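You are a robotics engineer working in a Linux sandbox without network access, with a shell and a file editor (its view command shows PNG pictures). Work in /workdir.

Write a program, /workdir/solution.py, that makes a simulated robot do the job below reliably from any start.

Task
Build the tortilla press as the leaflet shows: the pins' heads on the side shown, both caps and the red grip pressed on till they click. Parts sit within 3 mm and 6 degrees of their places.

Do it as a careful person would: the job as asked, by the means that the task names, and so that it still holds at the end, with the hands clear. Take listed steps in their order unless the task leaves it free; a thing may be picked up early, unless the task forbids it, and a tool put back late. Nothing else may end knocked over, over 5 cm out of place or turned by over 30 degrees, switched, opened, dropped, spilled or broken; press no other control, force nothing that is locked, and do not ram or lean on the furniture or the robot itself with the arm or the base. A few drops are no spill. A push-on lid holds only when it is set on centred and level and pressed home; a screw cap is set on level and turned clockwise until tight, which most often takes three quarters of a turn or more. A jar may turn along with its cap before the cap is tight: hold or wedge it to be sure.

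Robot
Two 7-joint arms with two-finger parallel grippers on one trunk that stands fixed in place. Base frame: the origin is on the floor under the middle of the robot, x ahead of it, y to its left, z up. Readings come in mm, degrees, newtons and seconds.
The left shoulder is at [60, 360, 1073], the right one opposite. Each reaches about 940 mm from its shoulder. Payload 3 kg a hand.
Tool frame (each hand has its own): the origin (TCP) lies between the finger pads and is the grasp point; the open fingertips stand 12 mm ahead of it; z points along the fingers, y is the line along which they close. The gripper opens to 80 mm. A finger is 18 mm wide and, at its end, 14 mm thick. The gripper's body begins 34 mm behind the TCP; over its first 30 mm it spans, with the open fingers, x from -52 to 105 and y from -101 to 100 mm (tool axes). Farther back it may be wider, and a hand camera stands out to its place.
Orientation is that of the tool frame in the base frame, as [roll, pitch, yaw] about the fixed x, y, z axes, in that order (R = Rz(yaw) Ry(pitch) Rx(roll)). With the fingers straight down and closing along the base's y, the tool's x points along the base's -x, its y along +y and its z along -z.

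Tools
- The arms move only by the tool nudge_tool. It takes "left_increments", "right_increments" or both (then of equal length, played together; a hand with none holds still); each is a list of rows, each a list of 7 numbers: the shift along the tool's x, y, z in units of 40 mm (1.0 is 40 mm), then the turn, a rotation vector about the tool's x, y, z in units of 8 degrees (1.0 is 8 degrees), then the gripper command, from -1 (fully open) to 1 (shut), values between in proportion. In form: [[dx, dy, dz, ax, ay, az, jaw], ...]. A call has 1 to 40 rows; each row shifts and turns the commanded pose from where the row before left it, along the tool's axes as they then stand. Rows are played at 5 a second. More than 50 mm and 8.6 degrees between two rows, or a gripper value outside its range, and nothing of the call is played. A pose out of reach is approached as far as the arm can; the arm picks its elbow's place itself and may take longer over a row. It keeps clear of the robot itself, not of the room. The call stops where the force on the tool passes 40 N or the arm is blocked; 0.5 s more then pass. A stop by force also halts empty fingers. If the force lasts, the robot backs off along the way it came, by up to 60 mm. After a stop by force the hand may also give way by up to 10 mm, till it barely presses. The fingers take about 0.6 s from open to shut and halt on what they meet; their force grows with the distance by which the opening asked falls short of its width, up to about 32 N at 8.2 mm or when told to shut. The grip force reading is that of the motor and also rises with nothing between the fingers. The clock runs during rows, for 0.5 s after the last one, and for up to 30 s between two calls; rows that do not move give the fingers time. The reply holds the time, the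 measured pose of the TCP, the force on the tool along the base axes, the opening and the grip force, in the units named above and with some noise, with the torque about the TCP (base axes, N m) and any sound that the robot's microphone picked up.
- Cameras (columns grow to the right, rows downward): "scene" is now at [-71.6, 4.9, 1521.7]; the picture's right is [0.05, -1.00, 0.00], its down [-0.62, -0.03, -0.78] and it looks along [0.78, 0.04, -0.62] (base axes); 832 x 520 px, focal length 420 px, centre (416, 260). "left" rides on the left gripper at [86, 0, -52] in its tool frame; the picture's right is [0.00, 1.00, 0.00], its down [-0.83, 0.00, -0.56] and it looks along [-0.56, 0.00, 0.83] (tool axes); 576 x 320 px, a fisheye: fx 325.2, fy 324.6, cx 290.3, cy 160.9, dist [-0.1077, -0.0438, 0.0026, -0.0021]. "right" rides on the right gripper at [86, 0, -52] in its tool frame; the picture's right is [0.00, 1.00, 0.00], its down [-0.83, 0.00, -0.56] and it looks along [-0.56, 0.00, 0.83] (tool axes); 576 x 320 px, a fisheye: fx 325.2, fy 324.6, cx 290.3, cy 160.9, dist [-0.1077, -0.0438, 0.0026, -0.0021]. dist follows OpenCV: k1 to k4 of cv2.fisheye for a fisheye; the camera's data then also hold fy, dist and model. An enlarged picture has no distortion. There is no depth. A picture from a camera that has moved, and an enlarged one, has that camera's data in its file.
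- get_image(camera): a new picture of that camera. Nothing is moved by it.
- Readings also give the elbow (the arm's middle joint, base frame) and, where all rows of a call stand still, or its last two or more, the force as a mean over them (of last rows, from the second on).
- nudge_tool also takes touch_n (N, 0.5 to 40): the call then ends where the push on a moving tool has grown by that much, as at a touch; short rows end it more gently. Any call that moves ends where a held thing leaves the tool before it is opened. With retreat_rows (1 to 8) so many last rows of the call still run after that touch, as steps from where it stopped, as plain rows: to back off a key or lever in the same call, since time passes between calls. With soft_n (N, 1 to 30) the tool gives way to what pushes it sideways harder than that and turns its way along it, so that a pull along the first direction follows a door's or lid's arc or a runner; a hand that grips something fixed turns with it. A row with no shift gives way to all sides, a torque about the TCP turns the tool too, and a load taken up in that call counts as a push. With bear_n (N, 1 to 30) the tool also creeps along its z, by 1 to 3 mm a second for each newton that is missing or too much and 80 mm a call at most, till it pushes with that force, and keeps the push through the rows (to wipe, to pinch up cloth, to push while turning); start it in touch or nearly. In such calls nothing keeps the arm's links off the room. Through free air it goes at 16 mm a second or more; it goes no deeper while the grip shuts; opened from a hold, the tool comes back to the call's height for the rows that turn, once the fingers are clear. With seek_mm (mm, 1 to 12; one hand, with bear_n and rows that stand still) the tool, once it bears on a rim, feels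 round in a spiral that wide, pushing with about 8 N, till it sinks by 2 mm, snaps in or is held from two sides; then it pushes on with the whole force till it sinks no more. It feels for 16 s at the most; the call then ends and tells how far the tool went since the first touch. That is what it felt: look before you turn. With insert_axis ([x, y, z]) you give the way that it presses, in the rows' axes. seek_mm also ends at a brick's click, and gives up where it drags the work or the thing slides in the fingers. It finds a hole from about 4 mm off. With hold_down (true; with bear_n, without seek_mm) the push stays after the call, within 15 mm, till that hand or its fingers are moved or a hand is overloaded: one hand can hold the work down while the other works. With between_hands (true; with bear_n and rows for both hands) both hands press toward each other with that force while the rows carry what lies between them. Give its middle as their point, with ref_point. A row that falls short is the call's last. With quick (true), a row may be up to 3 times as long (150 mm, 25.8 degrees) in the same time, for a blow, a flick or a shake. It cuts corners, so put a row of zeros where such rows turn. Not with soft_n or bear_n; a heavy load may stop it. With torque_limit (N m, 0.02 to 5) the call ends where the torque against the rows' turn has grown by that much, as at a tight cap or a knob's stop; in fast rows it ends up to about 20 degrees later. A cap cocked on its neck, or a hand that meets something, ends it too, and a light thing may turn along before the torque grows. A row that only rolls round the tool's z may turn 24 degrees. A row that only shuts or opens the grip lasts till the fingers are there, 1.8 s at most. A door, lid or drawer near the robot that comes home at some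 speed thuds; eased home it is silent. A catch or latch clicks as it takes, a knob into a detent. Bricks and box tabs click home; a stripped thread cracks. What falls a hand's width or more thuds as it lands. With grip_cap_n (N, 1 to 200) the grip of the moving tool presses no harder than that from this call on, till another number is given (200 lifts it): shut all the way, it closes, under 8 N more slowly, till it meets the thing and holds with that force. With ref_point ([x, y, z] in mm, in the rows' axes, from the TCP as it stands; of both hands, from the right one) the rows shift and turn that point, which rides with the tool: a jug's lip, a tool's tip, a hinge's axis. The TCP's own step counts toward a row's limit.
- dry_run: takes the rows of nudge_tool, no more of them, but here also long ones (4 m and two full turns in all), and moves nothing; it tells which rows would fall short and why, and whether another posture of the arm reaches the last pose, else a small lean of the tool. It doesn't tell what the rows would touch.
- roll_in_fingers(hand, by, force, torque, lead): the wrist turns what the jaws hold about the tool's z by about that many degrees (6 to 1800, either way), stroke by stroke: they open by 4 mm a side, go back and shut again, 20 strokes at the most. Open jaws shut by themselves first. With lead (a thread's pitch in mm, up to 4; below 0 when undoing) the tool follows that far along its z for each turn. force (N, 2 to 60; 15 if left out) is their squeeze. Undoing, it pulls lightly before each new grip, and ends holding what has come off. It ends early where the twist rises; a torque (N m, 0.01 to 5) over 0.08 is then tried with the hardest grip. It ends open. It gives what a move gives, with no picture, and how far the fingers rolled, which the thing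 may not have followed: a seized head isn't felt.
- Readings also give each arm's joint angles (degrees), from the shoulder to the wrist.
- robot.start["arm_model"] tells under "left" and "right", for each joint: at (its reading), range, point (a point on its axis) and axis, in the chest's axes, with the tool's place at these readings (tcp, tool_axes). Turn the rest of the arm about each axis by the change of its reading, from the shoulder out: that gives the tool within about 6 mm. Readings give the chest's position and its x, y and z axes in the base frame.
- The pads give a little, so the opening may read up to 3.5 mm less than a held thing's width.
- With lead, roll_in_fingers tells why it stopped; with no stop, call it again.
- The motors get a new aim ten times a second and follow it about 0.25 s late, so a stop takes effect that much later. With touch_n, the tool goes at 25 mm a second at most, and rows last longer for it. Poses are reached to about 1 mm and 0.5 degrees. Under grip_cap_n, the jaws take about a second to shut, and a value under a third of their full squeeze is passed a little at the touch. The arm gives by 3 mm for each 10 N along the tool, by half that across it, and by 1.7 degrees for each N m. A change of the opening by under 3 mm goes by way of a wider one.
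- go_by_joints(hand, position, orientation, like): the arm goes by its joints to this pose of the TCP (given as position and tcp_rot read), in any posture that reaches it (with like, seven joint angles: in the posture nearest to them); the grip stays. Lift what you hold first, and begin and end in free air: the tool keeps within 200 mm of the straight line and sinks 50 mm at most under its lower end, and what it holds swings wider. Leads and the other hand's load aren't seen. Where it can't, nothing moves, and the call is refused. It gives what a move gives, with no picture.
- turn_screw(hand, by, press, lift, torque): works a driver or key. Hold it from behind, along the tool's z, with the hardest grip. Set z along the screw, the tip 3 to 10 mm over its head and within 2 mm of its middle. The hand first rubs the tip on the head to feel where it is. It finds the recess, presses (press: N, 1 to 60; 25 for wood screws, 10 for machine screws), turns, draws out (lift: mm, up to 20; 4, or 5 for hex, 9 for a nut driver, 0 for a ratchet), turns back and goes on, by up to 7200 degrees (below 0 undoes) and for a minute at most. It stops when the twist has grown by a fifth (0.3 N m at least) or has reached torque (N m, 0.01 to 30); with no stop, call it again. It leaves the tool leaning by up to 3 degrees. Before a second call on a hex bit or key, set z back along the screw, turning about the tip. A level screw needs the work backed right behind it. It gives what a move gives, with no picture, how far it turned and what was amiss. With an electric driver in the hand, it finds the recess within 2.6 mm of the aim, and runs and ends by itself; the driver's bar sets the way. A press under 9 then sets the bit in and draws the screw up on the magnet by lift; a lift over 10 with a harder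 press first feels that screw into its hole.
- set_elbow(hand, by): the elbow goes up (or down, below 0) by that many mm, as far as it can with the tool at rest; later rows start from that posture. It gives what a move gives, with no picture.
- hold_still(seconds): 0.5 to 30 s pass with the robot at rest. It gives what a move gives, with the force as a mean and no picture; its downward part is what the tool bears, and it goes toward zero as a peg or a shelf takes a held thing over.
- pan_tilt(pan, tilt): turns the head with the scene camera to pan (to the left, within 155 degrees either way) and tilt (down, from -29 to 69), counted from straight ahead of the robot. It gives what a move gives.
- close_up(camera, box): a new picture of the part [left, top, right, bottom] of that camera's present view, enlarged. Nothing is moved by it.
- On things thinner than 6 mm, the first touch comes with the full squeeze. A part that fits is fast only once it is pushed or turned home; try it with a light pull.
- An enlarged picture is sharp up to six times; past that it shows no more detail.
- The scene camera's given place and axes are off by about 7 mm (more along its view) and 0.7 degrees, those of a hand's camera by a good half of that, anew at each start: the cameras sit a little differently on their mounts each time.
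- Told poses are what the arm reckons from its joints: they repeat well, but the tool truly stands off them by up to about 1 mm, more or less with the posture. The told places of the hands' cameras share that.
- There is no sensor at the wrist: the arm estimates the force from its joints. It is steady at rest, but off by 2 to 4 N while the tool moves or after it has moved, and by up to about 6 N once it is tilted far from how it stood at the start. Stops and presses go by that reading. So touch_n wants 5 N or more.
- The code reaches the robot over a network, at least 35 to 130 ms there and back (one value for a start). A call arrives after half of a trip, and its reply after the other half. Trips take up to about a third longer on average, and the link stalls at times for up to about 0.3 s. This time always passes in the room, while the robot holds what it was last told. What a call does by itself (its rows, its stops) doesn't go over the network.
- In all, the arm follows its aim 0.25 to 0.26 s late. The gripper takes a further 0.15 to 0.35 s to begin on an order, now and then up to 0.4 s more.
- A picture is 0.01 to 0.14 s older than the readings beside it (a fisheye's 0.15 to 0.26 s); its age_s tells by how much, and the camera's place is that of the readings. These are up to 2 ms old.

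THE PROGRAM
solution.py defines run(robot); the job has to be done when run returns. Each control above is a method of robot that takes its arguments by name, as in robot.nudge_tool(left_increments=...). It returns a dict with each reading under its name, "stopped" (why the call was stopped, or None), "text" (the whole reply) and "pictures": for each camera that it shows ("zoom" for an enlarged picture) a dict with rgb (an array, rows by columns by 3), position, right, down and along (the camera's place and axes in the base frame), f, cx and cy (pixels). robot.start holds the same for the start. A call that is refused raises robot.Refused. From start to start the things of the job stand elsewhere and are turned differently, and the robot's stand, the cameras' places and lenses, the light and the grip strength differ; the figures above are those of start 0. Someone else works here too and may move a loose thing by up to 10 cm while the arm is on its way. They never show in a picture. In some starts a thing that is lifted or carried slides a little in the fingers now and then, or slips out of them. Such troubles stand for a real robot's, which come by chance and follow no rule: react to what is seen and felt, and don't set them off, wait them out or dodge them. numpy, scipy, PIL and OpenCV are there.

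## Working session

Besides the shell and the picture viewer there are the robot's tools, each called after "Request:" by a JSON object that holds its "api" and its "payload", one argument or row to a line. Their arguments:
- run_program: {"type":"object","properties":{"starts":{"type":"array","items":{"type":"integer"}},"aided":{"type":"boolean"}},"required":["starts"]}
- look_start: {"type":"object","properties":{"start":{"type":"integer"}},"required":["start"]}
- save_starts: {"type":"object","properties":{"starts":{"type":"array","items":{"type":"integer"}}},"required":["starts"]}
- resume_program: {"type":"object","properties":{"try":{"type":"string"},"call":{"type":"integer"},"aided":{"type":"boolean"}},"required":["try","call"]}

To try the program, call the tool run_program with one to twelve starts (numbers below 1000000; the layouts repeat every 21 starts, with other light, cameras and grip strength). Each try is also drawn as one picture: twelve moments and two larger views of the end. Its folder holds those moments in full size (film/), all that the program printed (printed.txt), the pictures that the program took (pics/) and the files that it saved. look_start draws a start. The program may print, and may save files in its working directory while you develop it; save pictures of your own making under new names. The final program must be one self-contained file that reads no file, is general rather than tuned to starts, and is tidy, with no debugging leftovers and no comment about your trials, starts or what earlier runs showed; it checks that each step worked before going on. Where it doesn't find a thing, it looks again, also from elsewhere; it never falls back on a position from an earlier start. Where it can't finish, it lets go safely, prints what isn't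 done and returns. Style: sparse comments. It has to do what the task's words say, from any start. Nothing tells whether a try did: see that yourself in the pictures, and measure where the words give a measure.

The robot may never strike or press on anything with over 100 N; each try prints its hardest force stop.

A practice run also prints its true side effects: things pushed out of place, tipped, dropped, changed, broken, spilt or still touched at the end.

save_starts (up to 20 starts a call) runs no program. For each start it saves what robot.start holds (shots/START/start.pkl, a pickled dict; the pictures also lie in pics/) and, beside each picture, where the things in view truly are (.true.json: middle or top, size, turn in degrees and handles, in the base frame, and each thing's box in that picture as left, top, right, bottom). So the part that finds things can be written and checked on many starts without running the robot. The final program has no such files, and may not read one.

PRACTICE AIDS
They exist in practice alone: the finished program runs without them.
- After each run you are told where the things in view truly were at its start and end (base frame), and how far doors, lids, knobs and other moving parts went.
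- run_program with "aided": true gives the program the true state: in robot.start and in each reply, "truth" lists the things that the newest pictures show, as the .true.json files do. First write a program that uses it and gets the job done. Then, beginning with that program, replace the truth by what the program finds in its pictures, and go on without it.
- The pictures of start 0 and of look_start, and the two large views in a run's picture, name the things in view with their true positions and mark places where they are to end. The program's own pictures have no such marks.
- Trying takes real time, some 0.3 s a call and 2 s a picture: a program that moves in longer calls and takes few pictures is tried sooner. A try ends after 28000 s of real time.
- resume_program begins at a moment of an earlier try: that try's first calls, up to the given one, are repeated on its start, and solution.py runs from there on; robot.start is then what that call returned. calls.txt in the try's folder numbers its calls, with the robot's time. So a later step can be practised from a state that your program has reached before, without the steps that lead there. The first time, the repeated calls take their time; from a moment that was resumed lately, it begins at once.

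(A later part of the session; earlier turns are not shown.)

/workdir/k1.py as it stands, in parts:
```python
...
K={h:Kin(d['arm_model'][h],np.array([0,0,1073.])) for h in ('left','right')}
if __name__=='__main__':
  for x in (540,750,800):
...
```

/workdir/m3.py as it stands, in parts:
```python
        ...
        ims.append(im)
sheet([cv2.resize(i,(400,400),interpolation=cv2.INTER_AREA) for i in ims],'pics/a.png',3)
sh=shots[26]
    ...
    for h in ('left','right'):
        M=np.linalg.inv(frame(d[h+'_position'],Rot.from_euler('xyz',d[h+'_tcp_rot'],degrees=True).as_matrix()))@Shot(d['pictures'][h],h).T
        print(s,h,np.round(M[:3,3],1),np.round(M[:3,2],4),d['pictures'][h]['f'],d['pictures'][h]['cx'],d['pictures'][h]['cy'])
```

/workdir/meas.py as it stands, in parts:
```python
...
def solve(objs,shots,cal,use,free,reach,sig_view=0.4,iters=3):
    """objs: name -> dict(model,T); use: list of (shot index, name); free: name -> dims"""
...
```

```bash
mkdir -p /workdir/src; cd /workdir; cat > src/a_shapes.py <<'E'
"""Builds the tortilla press. Lengths are in mm, angles in degrees, poses are 4 x 4 matrices."""
import itertools

import cv2
import numpy as np
from numpy.linalg import inv, norm
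from scipy.spatial.transform import Rotation

X, Y, Z = np.eye(3)


class Setback(Exception):
    """A step did not work out; it may be tried again."""


# ---------------------------------------------------------------- geometry

def rot(vector):
    return Rotation.from_rotvec(np.array(vector, float), degrees=True).as_matrix()


def turn_of(R):
    return Rotation.from_matrix(R[:3, :3]).as_rotvec(degrees=True)


def frame(p=(0, 0, 0), R=np.eye(3)):
    T = np.eye(4)
    T[:3, :3], T[:3, 3] = R, p
    return T


def level(x, y, z, yaw=0):
    return frame((x, y, z), rot(Z * yaw))


def shifted(T, by):
    return frame(T[:3, 3] + by, T[:3, :3])


def turned(T, vector, pivot=None):
    pivot = T[:3, 3] if pivot is None else pivot
    R = rot(vector)
    return frame(pivot + R @ (T[:3, 3] - pivot), R @ T[:3, :3])


def apply(T, points):
    return np.asarray(points) @ T[:3, :3].T + T[:3, 3]


def unit(v):
    return v / np.maximum(norm(v, axis=-1, keepdims=True), 1e-9)


def yaw_of(T):
    return np.degrees(np.arctan2(T[1, 0], T[0, 0]))


def wrap(angle, period=360):
    return (angle + period / 2) % period - period / 2


def swing(a, b):
    """The shortest turn that takes direction a to direction b."""
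    axis = np.cross(a, b)
    return unit(axis) * np.degrees(np.arctan2(norm(axis), a @ b))


def apart(A, B):
    return norm(A[:3, 3] - B[:3, 3]), norm(turn_of(inv(A) @ B))


def grid(*axes):
    return np.stack(np.meshgrid(*axes, indexing='ij'), -1).reshape(-1, len(axes))


def spread(reach, step):
    n = int(np.ceil(reach / step))
    return np.arange(-n, n + 1) * step


def thinned(array, most):
    return array[np.linspace(0, len(array) - 1, min(most, len(array))).astype(int)]


# ---------------------------------------------------------------- shapes of the parts

def arc(u, v, radius, start, end, n):
    a = np.radians(np.linspace(start, end, n))
    return np.c_[u + radius * np.cos(a), v + radius * np.sin(a)]


def polygon(n, flats, phase):
    return arc(0, 0, flats / 2 / np.cos(np.pi / n), phase, phase + 360, n + 1)[:-1]


def disc(diameter, u=0, v=0):
    return arc(u, v, diameter / 2, 0, 360, 25)[:-1]


def rect(u0, u1, v0, v1):
    return np.array([[u0, v0], [u1, v0], [u1, v1], [u0, v1]], float)


def rounded(u0, u1, v0, v1, r):
    corners = rect(u0 + r, u1 - r, v0 + r, v1 - r)
    return np.vstack([arc(u, v, r, 180 + 90 * i, 270 + 90 * i, 4) for i, (u, v) in enumerate(corners)])


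def lift(profile, axis, w):
    return np.insert(profile, axis, w, axis=1)


class Solid:
    """A convex profile drawn out along an axis, with bevelled ends."""

    def __init__(self, profile, axis, lo, hi, colour=None, bevels=(0, 0)):
        mid, half = (profile.max(0) + profile.min(0)) / 2, np.ptp(profile, axis=0) / 2
        layers = [(lo, bevels[0]), (lo + bevels[0], 0), (hi - bevels[1], 0), (hi, bevels[1])]
        rings = np.array([lift(mid + (profile - mid) * (1 - b / half), axis, w) for w, b in dict.fromkeys(layers)])
        ahead = np.roll(rings, -1, 1)
        sides = unit(np.cross(ahead[:-1] - rings[:-1], rings[1:] - rings[:-1]))
        sides *= np.sign(((rings[:-1] - rings.mean((0, 1))) * sides).sum(-1))[..., None]
        end = lift(0 * profile, axis, 1)[None]
        faces = np.concatenate([-end, sides, end])
        around = np.stack([rings, ahead, faces[:-1], faces[1:]], 2)
        along = np.stack([rings[:-1], rings[1:], sides, np.roll(sides, 1, 1)], 2)
        self.edges = np.concatenate([around, along]).reshape(-1, 4, 3)
        self.normals = np.vstack([sides.reshape(-1, 3), -end[0, 0], end[0, 0]])
        self.offsets = np.r_[(sides * rings[:-1]).sum(-1).ravel(), -lo, hi]
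        self.lo, self.hi = rings.min((0, 1)), rings.max((0, 1))
        self.colour = colour

    def distance(self, points):
        outside = norm(np.maximum(np.maximum(self.lo - points, points - self.hi), 0), axis=1)
        near = outside < 25
        outside[near] = np.maximum(np.where(outside[near] > 0, outside[near], -np.inf),
                                   (points[near] @ self.normals.T - self.offsets).max(1))
        return outside

    def blocks(self, points, rays):
        hit = norm(np.cross((self.lo + self.hi) / 2 - points, rays), axis=1) < norm(self.hi - self.lo) / 2
        rate = rays[hit] @ self.normals.T
        t = (self.offsets - 0.15 - points[hit] @ self.normals.T) / np.where(abs(rate) < 1e-9, 1e-9, rate)
        hit[hit] = np.maximum(np.where(rate < 0, t, 0).max(1), 0) < np.where(rate >= 0, t, 1e9).min(1)
        return hit


def mark(a, b, normal):
    """Lines drawn on a face."""
    a, b, normal = np.broadcast_arrays(np.atleast_2d(a), b, normal)
    return np.stack([a, b, normal, normal], 1).astype(float)


def hole(diameter, u, v, axis, w, side):
    ring = lift(disc(diameter, u, v), axis, w)
    return mark(ring, np.roll(ring, -1, 0), np.eye(3)[axis] * side)


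def groove(profile, x):
    ring = lift(profile, 0, x)
    ahead = np.roll(ring, -1, 0)
    return mark(ring, ahead, unit((ring + ahead) * [0, 1, 1]))


class Shape:
    """Solids and marks, with points on their edges and inside them for matching pictures."""

    def __init__(self, solids, marks=(), step=2.0, height=0.0, period=None, outline=True):
        self.solids, self.height, self.period = solids, height, period
        edges = np.concatenate([s.edges for s in solids if outline] + list(marks))
        counts = np.maximum(1, np.round(norm(edges[:, 1] - edges[:, 0], axis=1) / step)).astype(int)
        a, b, self.face1, self.face2 = np.repeat(edges, counts, 0).transpose(1, 0, 2)
        self.points = a + (b - a) * np.concatenate([(np.arange(n) + 0.5) / n for n in counts])[:, None]
        self.tangents = unit(b - a)
        self.drawn = np.repeat(np.arange(len(edges)) >= len(edges) - sum(map(len, marks)), counts)
        self.sharp = (self.face1 * self.face2).sum(1) < 0.87
        self.lo, self.hi = np.min([s.lo for s in solids], 0), np.max([s.hi for s in solids], 0)
        self.centre, self.radius = (self.lo + self.hi) / 2, norm(self.hi - self.lo) / 2
        self.corners = grid(*zip(self.lo, self.hi))
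        self.skin = thinned(self.points[~self.drawn], 400)
        self.inner = {}
        for colour in sorted({s.colour for s in solids} - {None}):
            own = [s for s in solids if s.colour == colour]
            cloud = np.vstack([s.lo + (s.hi - s.lo) * grid(*[np.linspace(0.1, 0.9, 5)] * 3) for s in own])
            self.inner[colour] = thinned(cloud[np.min([s.distance(cloud) for s in own], 0) < -0.5], 97)

    def distance(self, points):
        return np.min([s.distance(points) for s in self.solids], 0)


def base_shape():
    solids = [Solid(rounded(-126, 126, -85, 85, 2.3), 2, 0, 32.6, 'brown', (1.9, 1.9)),
              Solid(rect(118, 122, 30, 93.9), 1, -17, 17, 'brown')]
    marks = []
    for (x, top, z), y in itertools.product([(-109.2, 78.7, 62.6), (105.2, 110, 94)], (-25.05, 25.05)):
        profile = np.vstack([[[x - 17, 30], [x + 17, 30]], arc(x + 7, top - 10, 10, 0, 90, 7),
                             arc(x - 7, top - 10, 10, 90, 180, 7)])
        solids.append(Solid(profile, 1, y - 8.05, y + 8.05, 'brown', (1, 1)))
        for side in (-1, 1):
            marks += [hole(11.2, x, z, 1, y + 8.05 * side, side), hole(9.2, x, z, 1, y + 7.99 * side, side)[:0]]
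    return Shape(solids, marks)


def plate_shape():
    arm = np.vstack([[[35.2, 20.2], [35.2, 41.5]], arc(-92.65, 30.85, 10.65, 90, 270, 13)])
    return Shape([Solid(rounded(-72.8, 103.6, -85, 85, 6), 2, 0, 20.2, 'brown', (2, 2)),
                  Solid(arm, 1, -16, 16, 'beech', (0.5, 0.5)),
                  Solid(disc(16, -53.3), 2, 40, 50, None, (0, 0.5))]
                 + [Solid(disc(8, 71.7, y), 2, 19, 32.1, 'beech', (0, 0.5)) for y in (-15, 15)],
                 [hole(11.1, -91.3, 30.3, 1, 16 * side, side) for side in (-1, 1)])


def block_shape():
    return Shape([Solid(rect(-20, 20, -28, 28), 2, -15, 15, 'teal', (1, 1))],
                 [hole(10.9, 0, y, 2, 15 * side, side) for y in (-15, 15) for side in (-1, 1)], 1.2, 15)


def lever_shape():
    bar = np.vstack([[[-99, 11], [-99, -11]], arc(116, 0, 11, -90, 90, 13)])
    return Shape([Solid(bar, 1, -16, 16, 'beech', (0.95, 0.95)), Solid(disc(9.8), 0, -127, -98, None, (0.9, 0))],
                 [hole(11.1, 116, 0, 1, 16 * side, side) for side in (-1, 1)], 2, 11)


def socket_shape(profile, length, colour, bore, band):
    return Shape([Solid(profile, 0, -length / 2, length / 2, colour, (0.8, 0.8))],
                 [hole(bore + 1.6, 0, 0, 0, length / 2, 1), groove(profile, band)],
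                 1, profile[:, 1].max(), 360 / len(profile))


def pin_shape():
    return Shape([Solid(polygon(6, 19, 0), 0, -48.5, -30.4, 'steel', (1, 1)),
                  Solid(disc(8), 0, -31.5, 47.8, 'steel', (0, 1.1))], (), 1, 9.5, 60)


def rest_shape():
    return Shape([Solid(rect(x0, x1, -58, 58), 2, z0, z1, 'beech')
                  for x0, x1, z0, z1 in [(-49.5, 24, 0, 5.2), (-15.8, -7.8, 4, 17), (16.2, 24, 4, 17)]])


def leaflet_shape():
    def on_face(y, z):
        return [z * 148 / 265 - 0.1, y, z]
    face = unit(np.array([-265, 0, 148.0]))
    lines = [mark(on_face(-201, z), on_face(202, z), face) for z in (8, 85, 162, 238)]
    lines += [mark(on_face(y, 85), on_face(y, 238), face) for y in (-201, -100, 0.5, 101, 202)]
    return Shape([Solid(np.array([[0, 0], [193, 0], [148, 265.0]]), 1, -210, 210)], lines, 5)


def finger_shape(width):
    """Both fingers in the tool frame; the marks are the sharp edges of their pads."""
    solids, marks = [], []
    for side in (-1, 1):
        def at(x, y, z):
            return [x, side * (width / 2 + y), z]
        tip, shank = rect(0, 14.6, -6.3, 10.5), np.array([[8.3, -6.3], [16, -6.3], [27, -21], [27, -34], [14, -34]])
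        solids += [Solid((p + [width / 2, 0]) * [side, 1], 0, -x, x) for p, x in ((tip, 9), (shank, 10))]
        marks += [mark(a, b, X) for a, b in [
            (at(8.8, 9.3, -5.3), at(8.8, 9.3, 6)), (at(8.8, 2, 8.9), at(8.8, 12, 8.9)),
            (at(8.8, 2, -6.3), at(8.8, 8, -6.3)), (at(-8.7, 1, -6.3), at(-8.7, 7.3, -6.3)),
            (at(7.8, 8.3, -6.3), at(-7.7, 8.3, -6.3))]]
    return Shape(solids, marks, 0.5, outline=False)


SHAPES = {
    'base': base_shape(), 'plate': plate_shape(), 'block': block_shape(), 'lever': lever_shape(),
    'grip': socket_shape(polygon(8, 28, 22.5), 85, 'red', 10.9, 12.5),
    'cap': socket_shape(polygon(6, 19, 0), 20, 'brass', 8.8, -4),
    'pin': pin_shape(), 'rest': rest_shape(), 'leaflet': leaflet_shape(),
}


class Thing:
    """A part or a piece of the room. It lies loose, or goes along with its carrier: a hand or the base."""

    def __init__(self, kind):
        self.kind, self.shape = kind, SHAPES[kind]
        self.carrier = self.local = None

    @property
    def pose(self):
        return self.local if self.carrier is None else self.carrier.pose @ self.local

    @pose.setter
    def pose(self, T):
        self.local = T if self.carrier is None else inv(self.carrier.pose) @ T

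    def attach(self, carrier):
        T = self.pose
        self.carrier = carrier
        self.pose = T
E
sed -i 's/marks += \[hole(11.2, x, z, 1, y + 8.05 \* side, side), hole(9.2.*/marks.append(hole(11.2, x, z, 1, y + 8.05 * side, side))/' src/a_shapes.py
cat > src/b_vision.py <<'E'


# ---------------------------------------------------------------- pictures

# Mean and spread of log(red / green) and log(green / blue), against the grey of the room.
COLOURS = {'brown': (0.55, 0.30, 0.16, 0.16), 'beech': (0.22, 0.55, 0.10, 0.20), 'teal': (-0.70, 0.0, 0.30, 0.15),
           'red': (1.10, 0.05, 0.30, 0.20), 'brass': (0.22, 1.0, 0.14, 0.45), 'steel': (0.0, -0.03, 0.10, 0.14)}


def logs(rgb):
    return np.log(rgb.astype(np.float32) + 8)


def chroma(rgb):
    return -np.diff(logs(rgb), axis=-1)


def grey_of(rgb):
    tones = chroma(rgb[::3, ::3])[(rgb[::3, ::3].min(-1) > 50) & (rgb[::3, ::3].max(-1) < 245)]
    grey = np.median(tones, 0)
    for reach in (0.2, 0.1, 0.06):
        grey = np.median(tones[norm(tones - grey, axis=1) < reach], 0)
    return grey


def likeness(tones, colour):
    model = np.array(COLOURS[colour], np.float32)
    return np.exp(-0.5 * (((tones - model[:2]) / model[2:]) ** 2).sum(-1))


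def edge_maps(rgb):
    """Edge strength from 0 to 1 for each of eight directions of the normal."""
    image = cv2.GaussianBlur(np.log(rgb.astype(np.float32) + 25), (0, 0), 0.7)
    gx, gy = (cv2.Sobel(image, cv2.CV_32F, *d, scale=1 / 8) for d in ((1, 0), (0, 1)))
    xx, xy, yy = (gx * gx).sum(-1), (gx * gy).sum(-1), (gy * gy).sum(-1)
    maps = []
    for a in np.arange(8) * np.pi / 8:
        across = np.cos(a) ** 2 * xx + np.sin(2 * a) * xy + np.sin(a) ** 2 * yy
        strength = np.maximum(across - 4 * (xx + yy - across), 0)
        maps.append((strength / (strength + 0.045 ** 2)).astype(np.float32))
    return maps


class Shot:
    """A picture without distortion, and the pose of its camera."""

    def __init__(self, rgb, f, centre, pose, grey, screen=()):
        self.rgb, self.f, self.centre, self.pose, self.grey = rgb, f, np.array(centre), pose, grey
        self.screen = list(screen)
        self.size = np.array(rgb.shape[1::-1])
        self.smooth = cv2.GaussianBlur(rgb.astype(np.float32) / 100, (0, 0), 0.9)

    def project(self, points):
        q = (points - self.pose[:3, 3]) @ self.pose[:3, :3]
        return self.centre + self.f * q[..., :2] / np.maximum(q[..., 2:], 5)

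    def inside(self, pixels, border=4):
        return ((pixels > border) & (pixels < self.size - 1 - border)).all(-1)

    def scale(self, points):
        return self.f / max(np.median((points - self.pose[:3, 3]) @ self.pose[:3, 2]), 20)

    def sample(self, image, pixels):
        return cv2.remap(image, pixels.astype(np.float32), None, cv2.INTER_LINEAR, borderMode=cv2.BORDER_REPLICATE)

    def from_above(self, image, xs, ys, z):
        return self.sample(image, self.project(grid(xs, ys, [z])).reshape(len(xs), len(ys), 2))

    def hidden(self, points, cover):
        rays, hit = unit(self.pose[:3, 3] - points), np.zeros(len(points), bool)
        for shape, T in cover:
            near = ~hit & (norm(np.cross(apply(T, shape.centre) - points, rays), axis=1) < shape.radius)
            if near.any():
                p, r = apply(inv(T), points[near]), rays[near] @ T[:3, :3]
                hit[near] = np.any([s.blocks(p, r) for s in shape.solids], 0)
        return hit

    def edges(self, shape, T, cover=(), most=900):
        """The edge points of a shape that this picture should show, their normals in it, and their weights."""
        rays = unit(apply(inv(T), self.pose[:3, 3]) - shape.points)
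        a, b = (shape.face1 * rays).sum(1), (shape.face2 * rays).sum(1)
        outline = (a > 0) != (b > 0)
        shown = outline | ((shape.sharp | shape.drawn) & (np.minimum(a, b) > 0.12))
        index = np.flatnonzero(shown)
        points = apply(T, shape.points[index])
        index = thinned(index[self.inside(self.project(points))], 2 * most)
        if len(shape.skin):
            own = [(shape, T)] + self.screen + list(cover)
            index = thinned(index[~self.hidden(apply(T, shape.points[index]), own)], most)
        points = apply(T, shape.points[index])
        along = unit(self.project(points + 0.01 * shape.tangents[index] @ T[:3, :3].T) - self.project(points))
        return shape.points[index], along[:, ::-1] * [1, -1], np.where(outline | shape.drawn, 1, 0.4)[index]

    def steps(self, pixels, normals, reach):
        """Offsets and heights of the five strongest changes along each normal."""
        k = np.arange(-reach - 2, reach + 3)
        line = pixels[:, None] + k[:, None] * normals[:, None]
        sideways = (normals[:, ::-1] * [1, -1])[:, None]
        profile = np.mean([self.sample(self.smooth, line + o * sideways) for o in (-2, -1, 0, 1, 2)], 0)
        change = norm(profile[:, 2:] - profile[:, :-2], axis=-1)
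        a, b, c = change[:, :-2], change[:, 1:-1], change[:, 2:]
        heights = np.where((b > a) & (b >= c), b, 0)
        offsets = k[2:-2] + 0.5 * (a - c) / np.minimum(a - 2 * b + c, -1e-6)
        best = np.argsort(-heights, 1)[:, :5]
        return np.take_along_axis(offsets, best, 1), np.take_along_axis(heights, best, 1)


class Matcher:
    """Scores many poses of a shape against the edges and colours in a part of a picture."""

    def __init__(self, shot, shape, around, reach, step):
        self.shot, self.shape = shot, shape
        pixels = shot.project(around + grid(*[[-1, 1]] * 3) * (reach + shape.radius))
        self.origin = np.clip(pixels.min(0), 0, shot.size - 16).astype(int)
        end = np.clip(pixels.max(0), self.origin + 16, shot.size).astype(int)
        crop = shot.rgb[self.origin[1]:end[1], self.origin[0]:end[0]]
        zoom = min(1, 2.2 / (step * shot.scale(around[None])))
        self.size = np.maximum(np.round((end - self.origin) * zoom), 8).astype(int)
        self.zoom = self.size / (end - self.origin)
        small = cv2.resize(crop, tuple(map(int, self.size)), interpolation=cv2.INTER_AREA)
        maps = [(m + cv2.dilate(m, np.ones((3, 3)))) / 2 for m in edge_maps(small)]
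        maps += [likeness(chroma(small) - shot.grey, colour) for colour in shape.inner]
        self.maps = np.pad(maps, ((0, 0), (1, 1), (1, 1)), constant_values=0.25)

    def lookup(self, layers, points, shifts):
        R, shot = self.shot.pose[:3, :3], self.shot
        q = ((points - shot.pose[:3, 3]) @ R).astype(np.float32) + (shifts @ R).astype(np.float32)[:, None]
        scale = shot.f / np.maximum(q[..., 2], 5)
        u, v = (np.clip((q[..., i] * scale + shot.centre[i] - self.origin[i] + 0.5) * self.zoom[i] + 1,
                        0, self.size[i] + 1).astype(int) for i in (0, 1))
        return self.maps[layers, v, u]

    def scores(self, T, shifts, cover=()):
        shot, shape = self.shot, self.shape
        points, normals, weights = shot.edges(shape, T, cover, 160)
        if len(points) < 12:
            return np.zeros(len(shifts))
        layers = np.round(np.arctan2(normals[:, 1], normals[:, 0]) * 8 / np.pi).astype(int) % 8
        score = self.lookup(layers, apply(T, points), shifts) @ weights / weights.sum()
        tints = []
        for layer, (colour, cloud) in enumerate(shape.inner.items(), 8):
            rays = unit(apply(inv(T), shot.pose[:3, 3]) - cloud)
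            covered = np.any([s.blocks(cloud, rays) & (s.colour != colour) for s in shape.solids], 0)
            cloud = apply(T, cloud[~covered])
            cloud = cloud[~shot.hidden(cloud, shot.screen + list(cover)) & shot.inside(shot.project(cloud))]
            if len(cloud) > 5:
                tints.append(self.lookup(layer, thinned(cloud, 30), shifts).mean(1))
        return score * (0.4 + 0.6 * np.minimum(np.mean(tints, 0) / 0.6, 1)) if tints else score


def search(shot, shape, guesses, shifts, step, cover=lambda T: (), keep=3):
    """The best few distinct poses among the guesses, each tried at all shifts."""
    matcher = Matcher(shot, shape, apply(guesses[0], shape.centre), abs(shifts).max(), step)
    found = []
    for T in guesses:
        scores = matcher.scores(T, shifts, cover(T))
        found.append((scores.max(), shifted(T, shifts[scores.argmax()])))
    best = []
    for score, T in sorted(found, key=lambda f: -f[0]):
        if len(best) < keep and all(np.max(np.divide(apart(T, B), (4 * step, 20))) > 1 for _, B in best):
            best.append((score, T))
    return best


def fit(shots, shape, T, sigmas, reach, axes=np.eye(3), prior=None, pivot=None, cover=lambda T: ()):
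    """Pulls a pose onto the edges in the pictures; gives it with the share of its edges that are found.

    sigmas tell how far it may shift along and turn about the axes from the prior pose.
    """
    prior = T if prior is None else prior
    pivot = prior[:3, 3] if pivot is None else pivot
    both = np.kron(np.eye(2), axes)
    stiffness = both @ np.diag(np.array(sigmas, float) ** -2) @ both.T
    scales = [shot.scale(apply(T, shape.corners)) for shot in shots]
    support = 0
    for width in np.geomspace(max(reach, 0.8 / max(scales)), 0.8 / max(scales), 6):
        seen = []
        for shot, scale in zip(shots, scales):
            points, normals, weights = shot.edges(shape, T, cover(T))
            if len(points) >= 12:
                pixels, blur = shot.project(apply(T, points)), max(0.8, width * scale)
                steps = shot.steps(pixels, normals, int(np.clip(2.5 * blur, 3, 60)))
                seen.append((shot, points, normals, weights, pixels, blur, max(1.3, 0.3 * scale), *steps))
        if not seen:
            return T, 0
        for _ in range(3):
            carried = T @ inv(prior)
            hub = apply(carried, pivot)
            H, g, hits, total = stiffness.copy(), -stiffness @ np.r_[hub - pivot, turn_of(carried)], 0, 0
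            for shot, points, normals, weights, pixels, blur, tolerance, offsets, heights in seen:
                world, R = apply(T, points), shot.pose[:3, :3]
                now = shot.project(world)
                errors = offsets - ((now - pixels) * normals).sum(1)[:, None]
                merits = np.clip(heights / 0.2, 0, 1) * (heights > 0.03) * np.exp(-0.5 * (errors / blur) ** 2)
                error, merit = errors[np.arange(len(now)), merits.argmax(1)], merits.max(1)
                slope = np.c_[normals * shot.f, -((now - shot.centre) * normals).sum(1)] @ R.T
                slope /= ((world - shot.pose[:3, 3]) @ R[:, 2])[:, None]
                J = np.c_[slope, np.radians(np.cross(world - hub, slope))]
                w = 0.3 * merit * weights / blur ** 2
                H, g = H + J.T @ (J * w[:, None]), g + J.T @ (w * error)
                hits += weights @ (np.clip(heights / 0.1, 0, 1) * (heights > 0.03) * (abs(errors) < tolerance)).max(1)
                total += weights.sum()
            move = np.linalg.solve(H, g)
            T, support = shifted(turned(T, move[3:], hub), move[:3]), hits / total
    return T, support
E
cat > t2.py <<'E'
import pickle,json,glob,sys,time
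exec(open('src/a_shapes.py').read()+open('src/b_vision.py').read())
def load(s):
    L=pickle.load(open(f'runs/{"009" if s<10 else "010"}_start{s}/log.pkl','rb'))
    T=json.load(open(glob.glob(f'shots/{s}/pics/*scene*.true.json')[0]))['things']
    tr={}
    for t in T:
        k=t['name'].split()[-1]
        if k not in SHAPES: continue
        x,y,z=t['centre']; a=t['yaw']+{'lever':180,'grip':180,'cap':-90,'rest':180,'leaflet':90}.get(k,0)
        P=level(x,y,915+SHAPES[k].height+(5.2 if k=='pin' else 0),a)
        if k=='rest': P=P@frame((12.7,0,0))
        if k=='leaflet': P=P@frame((-96.5,0,0))
        tr.setdefault(k,[]).append(P)
    return L,tr
def pose_of(c): return frame(c['position'],Rotation.from_matrix(np.c_[c['right'],c['down'],c['along']]).as_matrix())
def pano(L):
    c=L[0]['zoom']; k=832/272
    rgb=cv2.resize(c['rgb'],None,fx=k,fy=k,interpolation=cv2.INTER_CUBIC); f=c['f']*k; ctr=np.array([c['cx'],c['cy']])*k
    for l in L[1:4]:
        z=l['zoom']; s=f/z['f']; o=ctr-.5-s*(np.array([z['cx'],z['cy']])-.5)
        cv2.warpAffine(z['rgb'],np.array([[s,0,o[0]],[0,s,o[1]]]),rgb.shape[1::-1],rgb,cv2.INTER_LINEAR,cv2.BORDER_TRANSPARENT)
    return Shot(rgb,f,ctr-.5,pose_of(c),grey_of(c['rgb']))
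def overlay(shot,items,cover=()):
    im=shot.rgb.copy()
    for shape,T in items:
        p,n,w=shot.edges(shape,T,cover,500)
        for q,a in zip(shot.project(apply(T,p)),w): cv2.circle(im,tuple(np.round(q*8).astype(int)),6,(0,255,0) if a==1 else (0,160,255),-1,cv2.LINE_AA,3)
    return im
def sheet(ims,name,cols=3):
    ims=list(ims)
    while len(ims)%cols: ims.append(ims[0]*0)
    cv2.imwrite(name,np.vstack([np.hstack(ims[k:k+cols]) for k in range(0,len(ims),cols)])[...,::-1])
if __name__=='__main__':
  st={}; ims=[]
  for s in range(20):
    L,tr=load(s); sh=pano(L); out=[]; items=[]; t0=time.time(); off=np.zeros(3)
    for k in SHAPES:
        for P in tr.get(k,[]):
            S=SHAPES[k]; step=4 if S.radius>100 else 2
            (sc,T),*_=search(sh,S,[shifted(P,off)],grid(spread(30 if k=='base' else 14,step),spread(30 if k=='base' else 14,step),[0]),step)
            T,sup=fit([sh],S,T,(10,10,10 if k=='base' else 3,.5,.5,3),step)
            if k=='base': off=T[:3,3]-P[:3,3]
            out.append(f"{k} {sc:.2f} {sup:.2f}"); items.append((S,T))
            for c,cl in S.inner.items():
                rays=unit(apply(inv(T),sh.pose[:3,3])-cl); cov=np.any([q.blocks(cl,rays)&(q.colour!=c) for q in S.solids],0)
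                u=sh.project(apply(T,cl[~cov])); st.setdefault((k,c),[]).append(chroma(sh.sample(sh.rgb,u[None])[0])-sh.grey)
    print(s,np.round(off),np.round(sh.grey,2),' '.join(out),round(time.time()-t0,1))
    if s in (4,12): ims.append(overlay(sh,items)[300:1100,500:2100])
  for k,v in st.items():
    a=np.vstack(v); print(k,np.round(np.percentile(a,[5,25,50,75,95],axis=0).T,2).tolist())
  sheet(ims,'pics/a.png',1)
E
python3 t2.py
```

```text
0 [ 3.  9. -2.] [-0.03 -0.01] base 0.70 0.75 plate 0.70 0.91 block 0.89 0.85 lever 0.70 0.89 grip 0.70 0.78 cap 0.73 0.88 cap 0.74 0.92 pin 0.69 0.66 pin 0.66 0.57 leaflet 0.57 0.66 0.2
1 [10. -2. -4.] [-0.01  0.02] base 0.67 0.76 plate 0.66 0.89 block 0.88 0.89 lever 0.70 0.86 grip 0.77 0.91 cap 0.82 0.93 cap 0.82 0.88 pin 0.63 0.61 pin 0.68 0.67 0.2
2 [18. -8.  5.] [0.01 0.05] base 0.68 0.76 plate 0.68 0.83 block 0.86 0.85 lever 0.73 0.84 grip 0.76 0.87 cap 0.76 0.88 cap 0.73 0.80 pin 0.68 0.57 pin 0.65 0.55 rest 0.44 0.90 leaflet 0.66 0.75 0.2
3 [-17.  -8. -14.] [0.01 0.01] base 0.56 0.77 plate 0.63 0.94 block 0.89 0.89 lever 0.63 0.86 grip 0.76 0.83 cap 0.71 0.86 cap 0.78 0.93 pin 0.71 0.71 pin 0.66 0.61 leaflet 0.68 0.76 0.2
4 [ 12. -10.  18.] [0.09 0.1 ] base 0.55 0.79 plate 0.66 0.90 block 0.84 0.77 lever 0.72 0.73 grip 0.72 0.87 cap 0.68 0.86 cap 0.74 0.89 pin 0.68 0.62 pin 0.63 0.65 rest 0.39 0.71 0.2
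5 [ 2.  1. -3.] [0.02 0.06] base 0.73 0.78 plate 0.66 0.86 block 0.89 0.82 lever 0.73 0.91 grip 0.74 0.85 cap 0.57 0.83 cap 0.76 0.89 pin 0.67 0.71 pin 0.67 0.64 rest 0.53 0.90 leaflet 0.67 0.77 0.2
6 [  4. -17.  10.] [0.02 0.06] base 0.63 0.81 plate 0.68 0.83 block 0.87 0.85 lever 0.70 0.85 grip 0.75 0.79 cap 0.75 0.91 cap 0.81 0.87 pin 0.77 0.86 pin 0.72 0.78 rest 0.47 0.76 leaflet 0.78 0.79 0.2
7 [-1.  2. -7.] [-0.03 -0.01] base 0.54 0.77 plate 0.67 0.87 block 0.87 0.86 lever 0.68 0.89 grip 0.75 0.84 cap 0.80 0.95 cap 0.76 0.94 pin 0.70 0.59 pin 0.65 0.47 leaflet 0.71 0.74 0.2
8 [22.  4. 13.] [-0.02  0.03] base 0.58 0.80 plate 0.69 0.89 block 0.86 0.84 lever 0.70 0.93 grip 0.80 0.93 cap 0.73 0.88 cap 0.79 0.95 pin 0.72 0.61 pin 0.67 0.64 rest 0.46 0.80 0.2
9 [  8.   9. -12.] [0.03 0.08] base 0.68 0.82 plate 0.69 0.95 block 0.85 0.84 lever 0.72 0.89 grip 0.79 0.80 cap 0.71 0.89 cap 0.76 0.89 pin 0.67 0.66 pin 0.66 0.62 rest 0.44 0.91 0.2
10 [ 8. 10.  1.] [0.14 0.09] base 0.64 0.81 plate 0.71 0.91 block 0.90 0.92 lever 0.69 0.93 grip 0.81 0.86 cap 0.72 0.91 cap 0.76 0.84 pin 0.74 0.64 pin 0.69 0.62 rest 0.55 0.89 leaflet 0.70 0.76 0.2
11 [  1.  -2. -11.] [-0.    0.02] base 0.56 0.81 plate 0.66 0.92 block 0.90 0.89 lever 0.73 0.86 grip 0.71 0.94 cap 0.73 0.89 cap 0.83 0.96 pin 0.58 0.60 pin 0.66 0.69 rest 0.51 0.76 0.2
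12 [-0.  5.  9.] [0.07 0.06] base 0.65 0.82 plate 0.57 0.88 block 0.92 0.94 lever 0.65 0.96 grip 0.80 0.90 cap 0.81 0.91 cap 0.75 0.98 pin 0.71 0.70 pin 0.70 0.69 rest 0.46 0.89 leaflet 0.64 0.71 0.2
13 [-2. 19. -6.] [0.   0.04] base 0.67 0.75 plate 0.66 0.92 block 0.85 0.89 lever 0.61 0.93 grip 0.79 0.90 cap 0.77 0.93 cap 0.74 0.87 pin 0.69 0.64 pin 0.62 0.65 rest 0.44 0.76 leaflet 0.71 0.79 0.2
14 [-17. -10. -15.] [0.01 0.03] base 0.56 0.82 plate 0.66 0.91 block 0.89 0.92 lever 0.69 0.90 grip 0.76 0.73 cap 0.65 0.91 cap 0.86 0.92 pin 0.78 0.65 pin 0.70 0.61 rest 0.53 0.88 0.2
15 [ 9. -3. -4.] [0.1  0.06] base 0.71 0.77 plate 0.74 0.86 block 0.86 0.89 lever 0.73 0.83 grip 0.84 0.96 cap 0.74 0.84 cap 0.74 0.88 pin 0.63 0.74 pin 0.63 0.72 rest 0.40 0.74 leaflet 0.73 0.79 0.2
16 [ 4. 17. -5.] [-0.05 -0.05] base 0.62 0.79 plate 0.61 0.82 block 0.79 0.85 lever 0.64 0.93 grip 0.78 0.87 cap 0.71 0.92 cap 0.71 0.85 pin 0.63 0.57 pin 0.63 0.59 0.2
17 [16.  0.  3.] [0.01 0.04] base 0.67 0.83 plate 0.64 0.88 block 0.82 0.93 lever 0.70 0.95 grip 0.84 0.90 cap 0.73 0.89 cap 0.67 0.89 pin 0.60 0.67 pin 0.64 0.65 rest 0.38 0.70 0.2
18 [  6. -15.   3.] [0.02 0.04] base 0.63 0.74 plate 0.63 0.88 block 0.44 0.87 lever 0.68 0.85 grip 0.74 0.87 cap 0.74 0.87 cap 0.69 0.92 pin 0.78 0.85 pin 0.76 0.82 rest 0.43 0.76 leaflet 0.67 0.74 0.2
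19 [-1. -7. -1.] [-0.03  0.03] base 0.67 0.81 plate 0.71 0.92 block 0.86 0.89 lever 0.74 0.85 grip 0.82 0.76 cap 0.80 0.97 cap 0.79 0.91 pin 0.61 0.72 pin 0.64 0.62 rest 0.38 0.70 0.2
('base', 'brown') [[0.29, 0.34, 0.36, 0.39, 0.42], [0.16, 0.22, 0.26, 0.29, 0.33]]
('plate', 'beech') [[0.16, 0.18, 0.19, 0.21, 0.23], [0.25, 0.28, 0.3, 0.31, 0.34]]
('plate', 'brown') [[0.3, 0.32, 0.34, 0.35, 0.38], [0.18, 0.21, 0.23, 0.25, 0.3]]
('block', 'teal') [[-0.75, -0.67, -0.59, -0.54, -0.47], [-0.05, -0.03, -0.02, -0.0, 0.01]]
('lever', 'beech') [[0.17, 0.19, 0.2, 0.2, 0.21], [0.26, 0.31, 0.32, 0.33, 0.34]]
('grip', 'red') [[0.6, 0.82, 0.89, 0.93, 0.99], [0.05, 0.1, 0.12, 0.14, 0.18]]
('cap', 'brass') [[0.07, 0.18, 0.21, 0.23, 0.29], [0.45, 0.71, 0.79, 0.86, 1.02]]
('pin', 'steel') [[-0.03, -0.01, 0.01, 0.04, 0.18], [-0.04, -0.02, 0.0, 0.04, 0.28]]
('rest', 'beech') [[0.0, 0.16, 0.18, 0.2, 0.24], [-0.02, 0.23, 0.3, 0.33, 0.4]]
```

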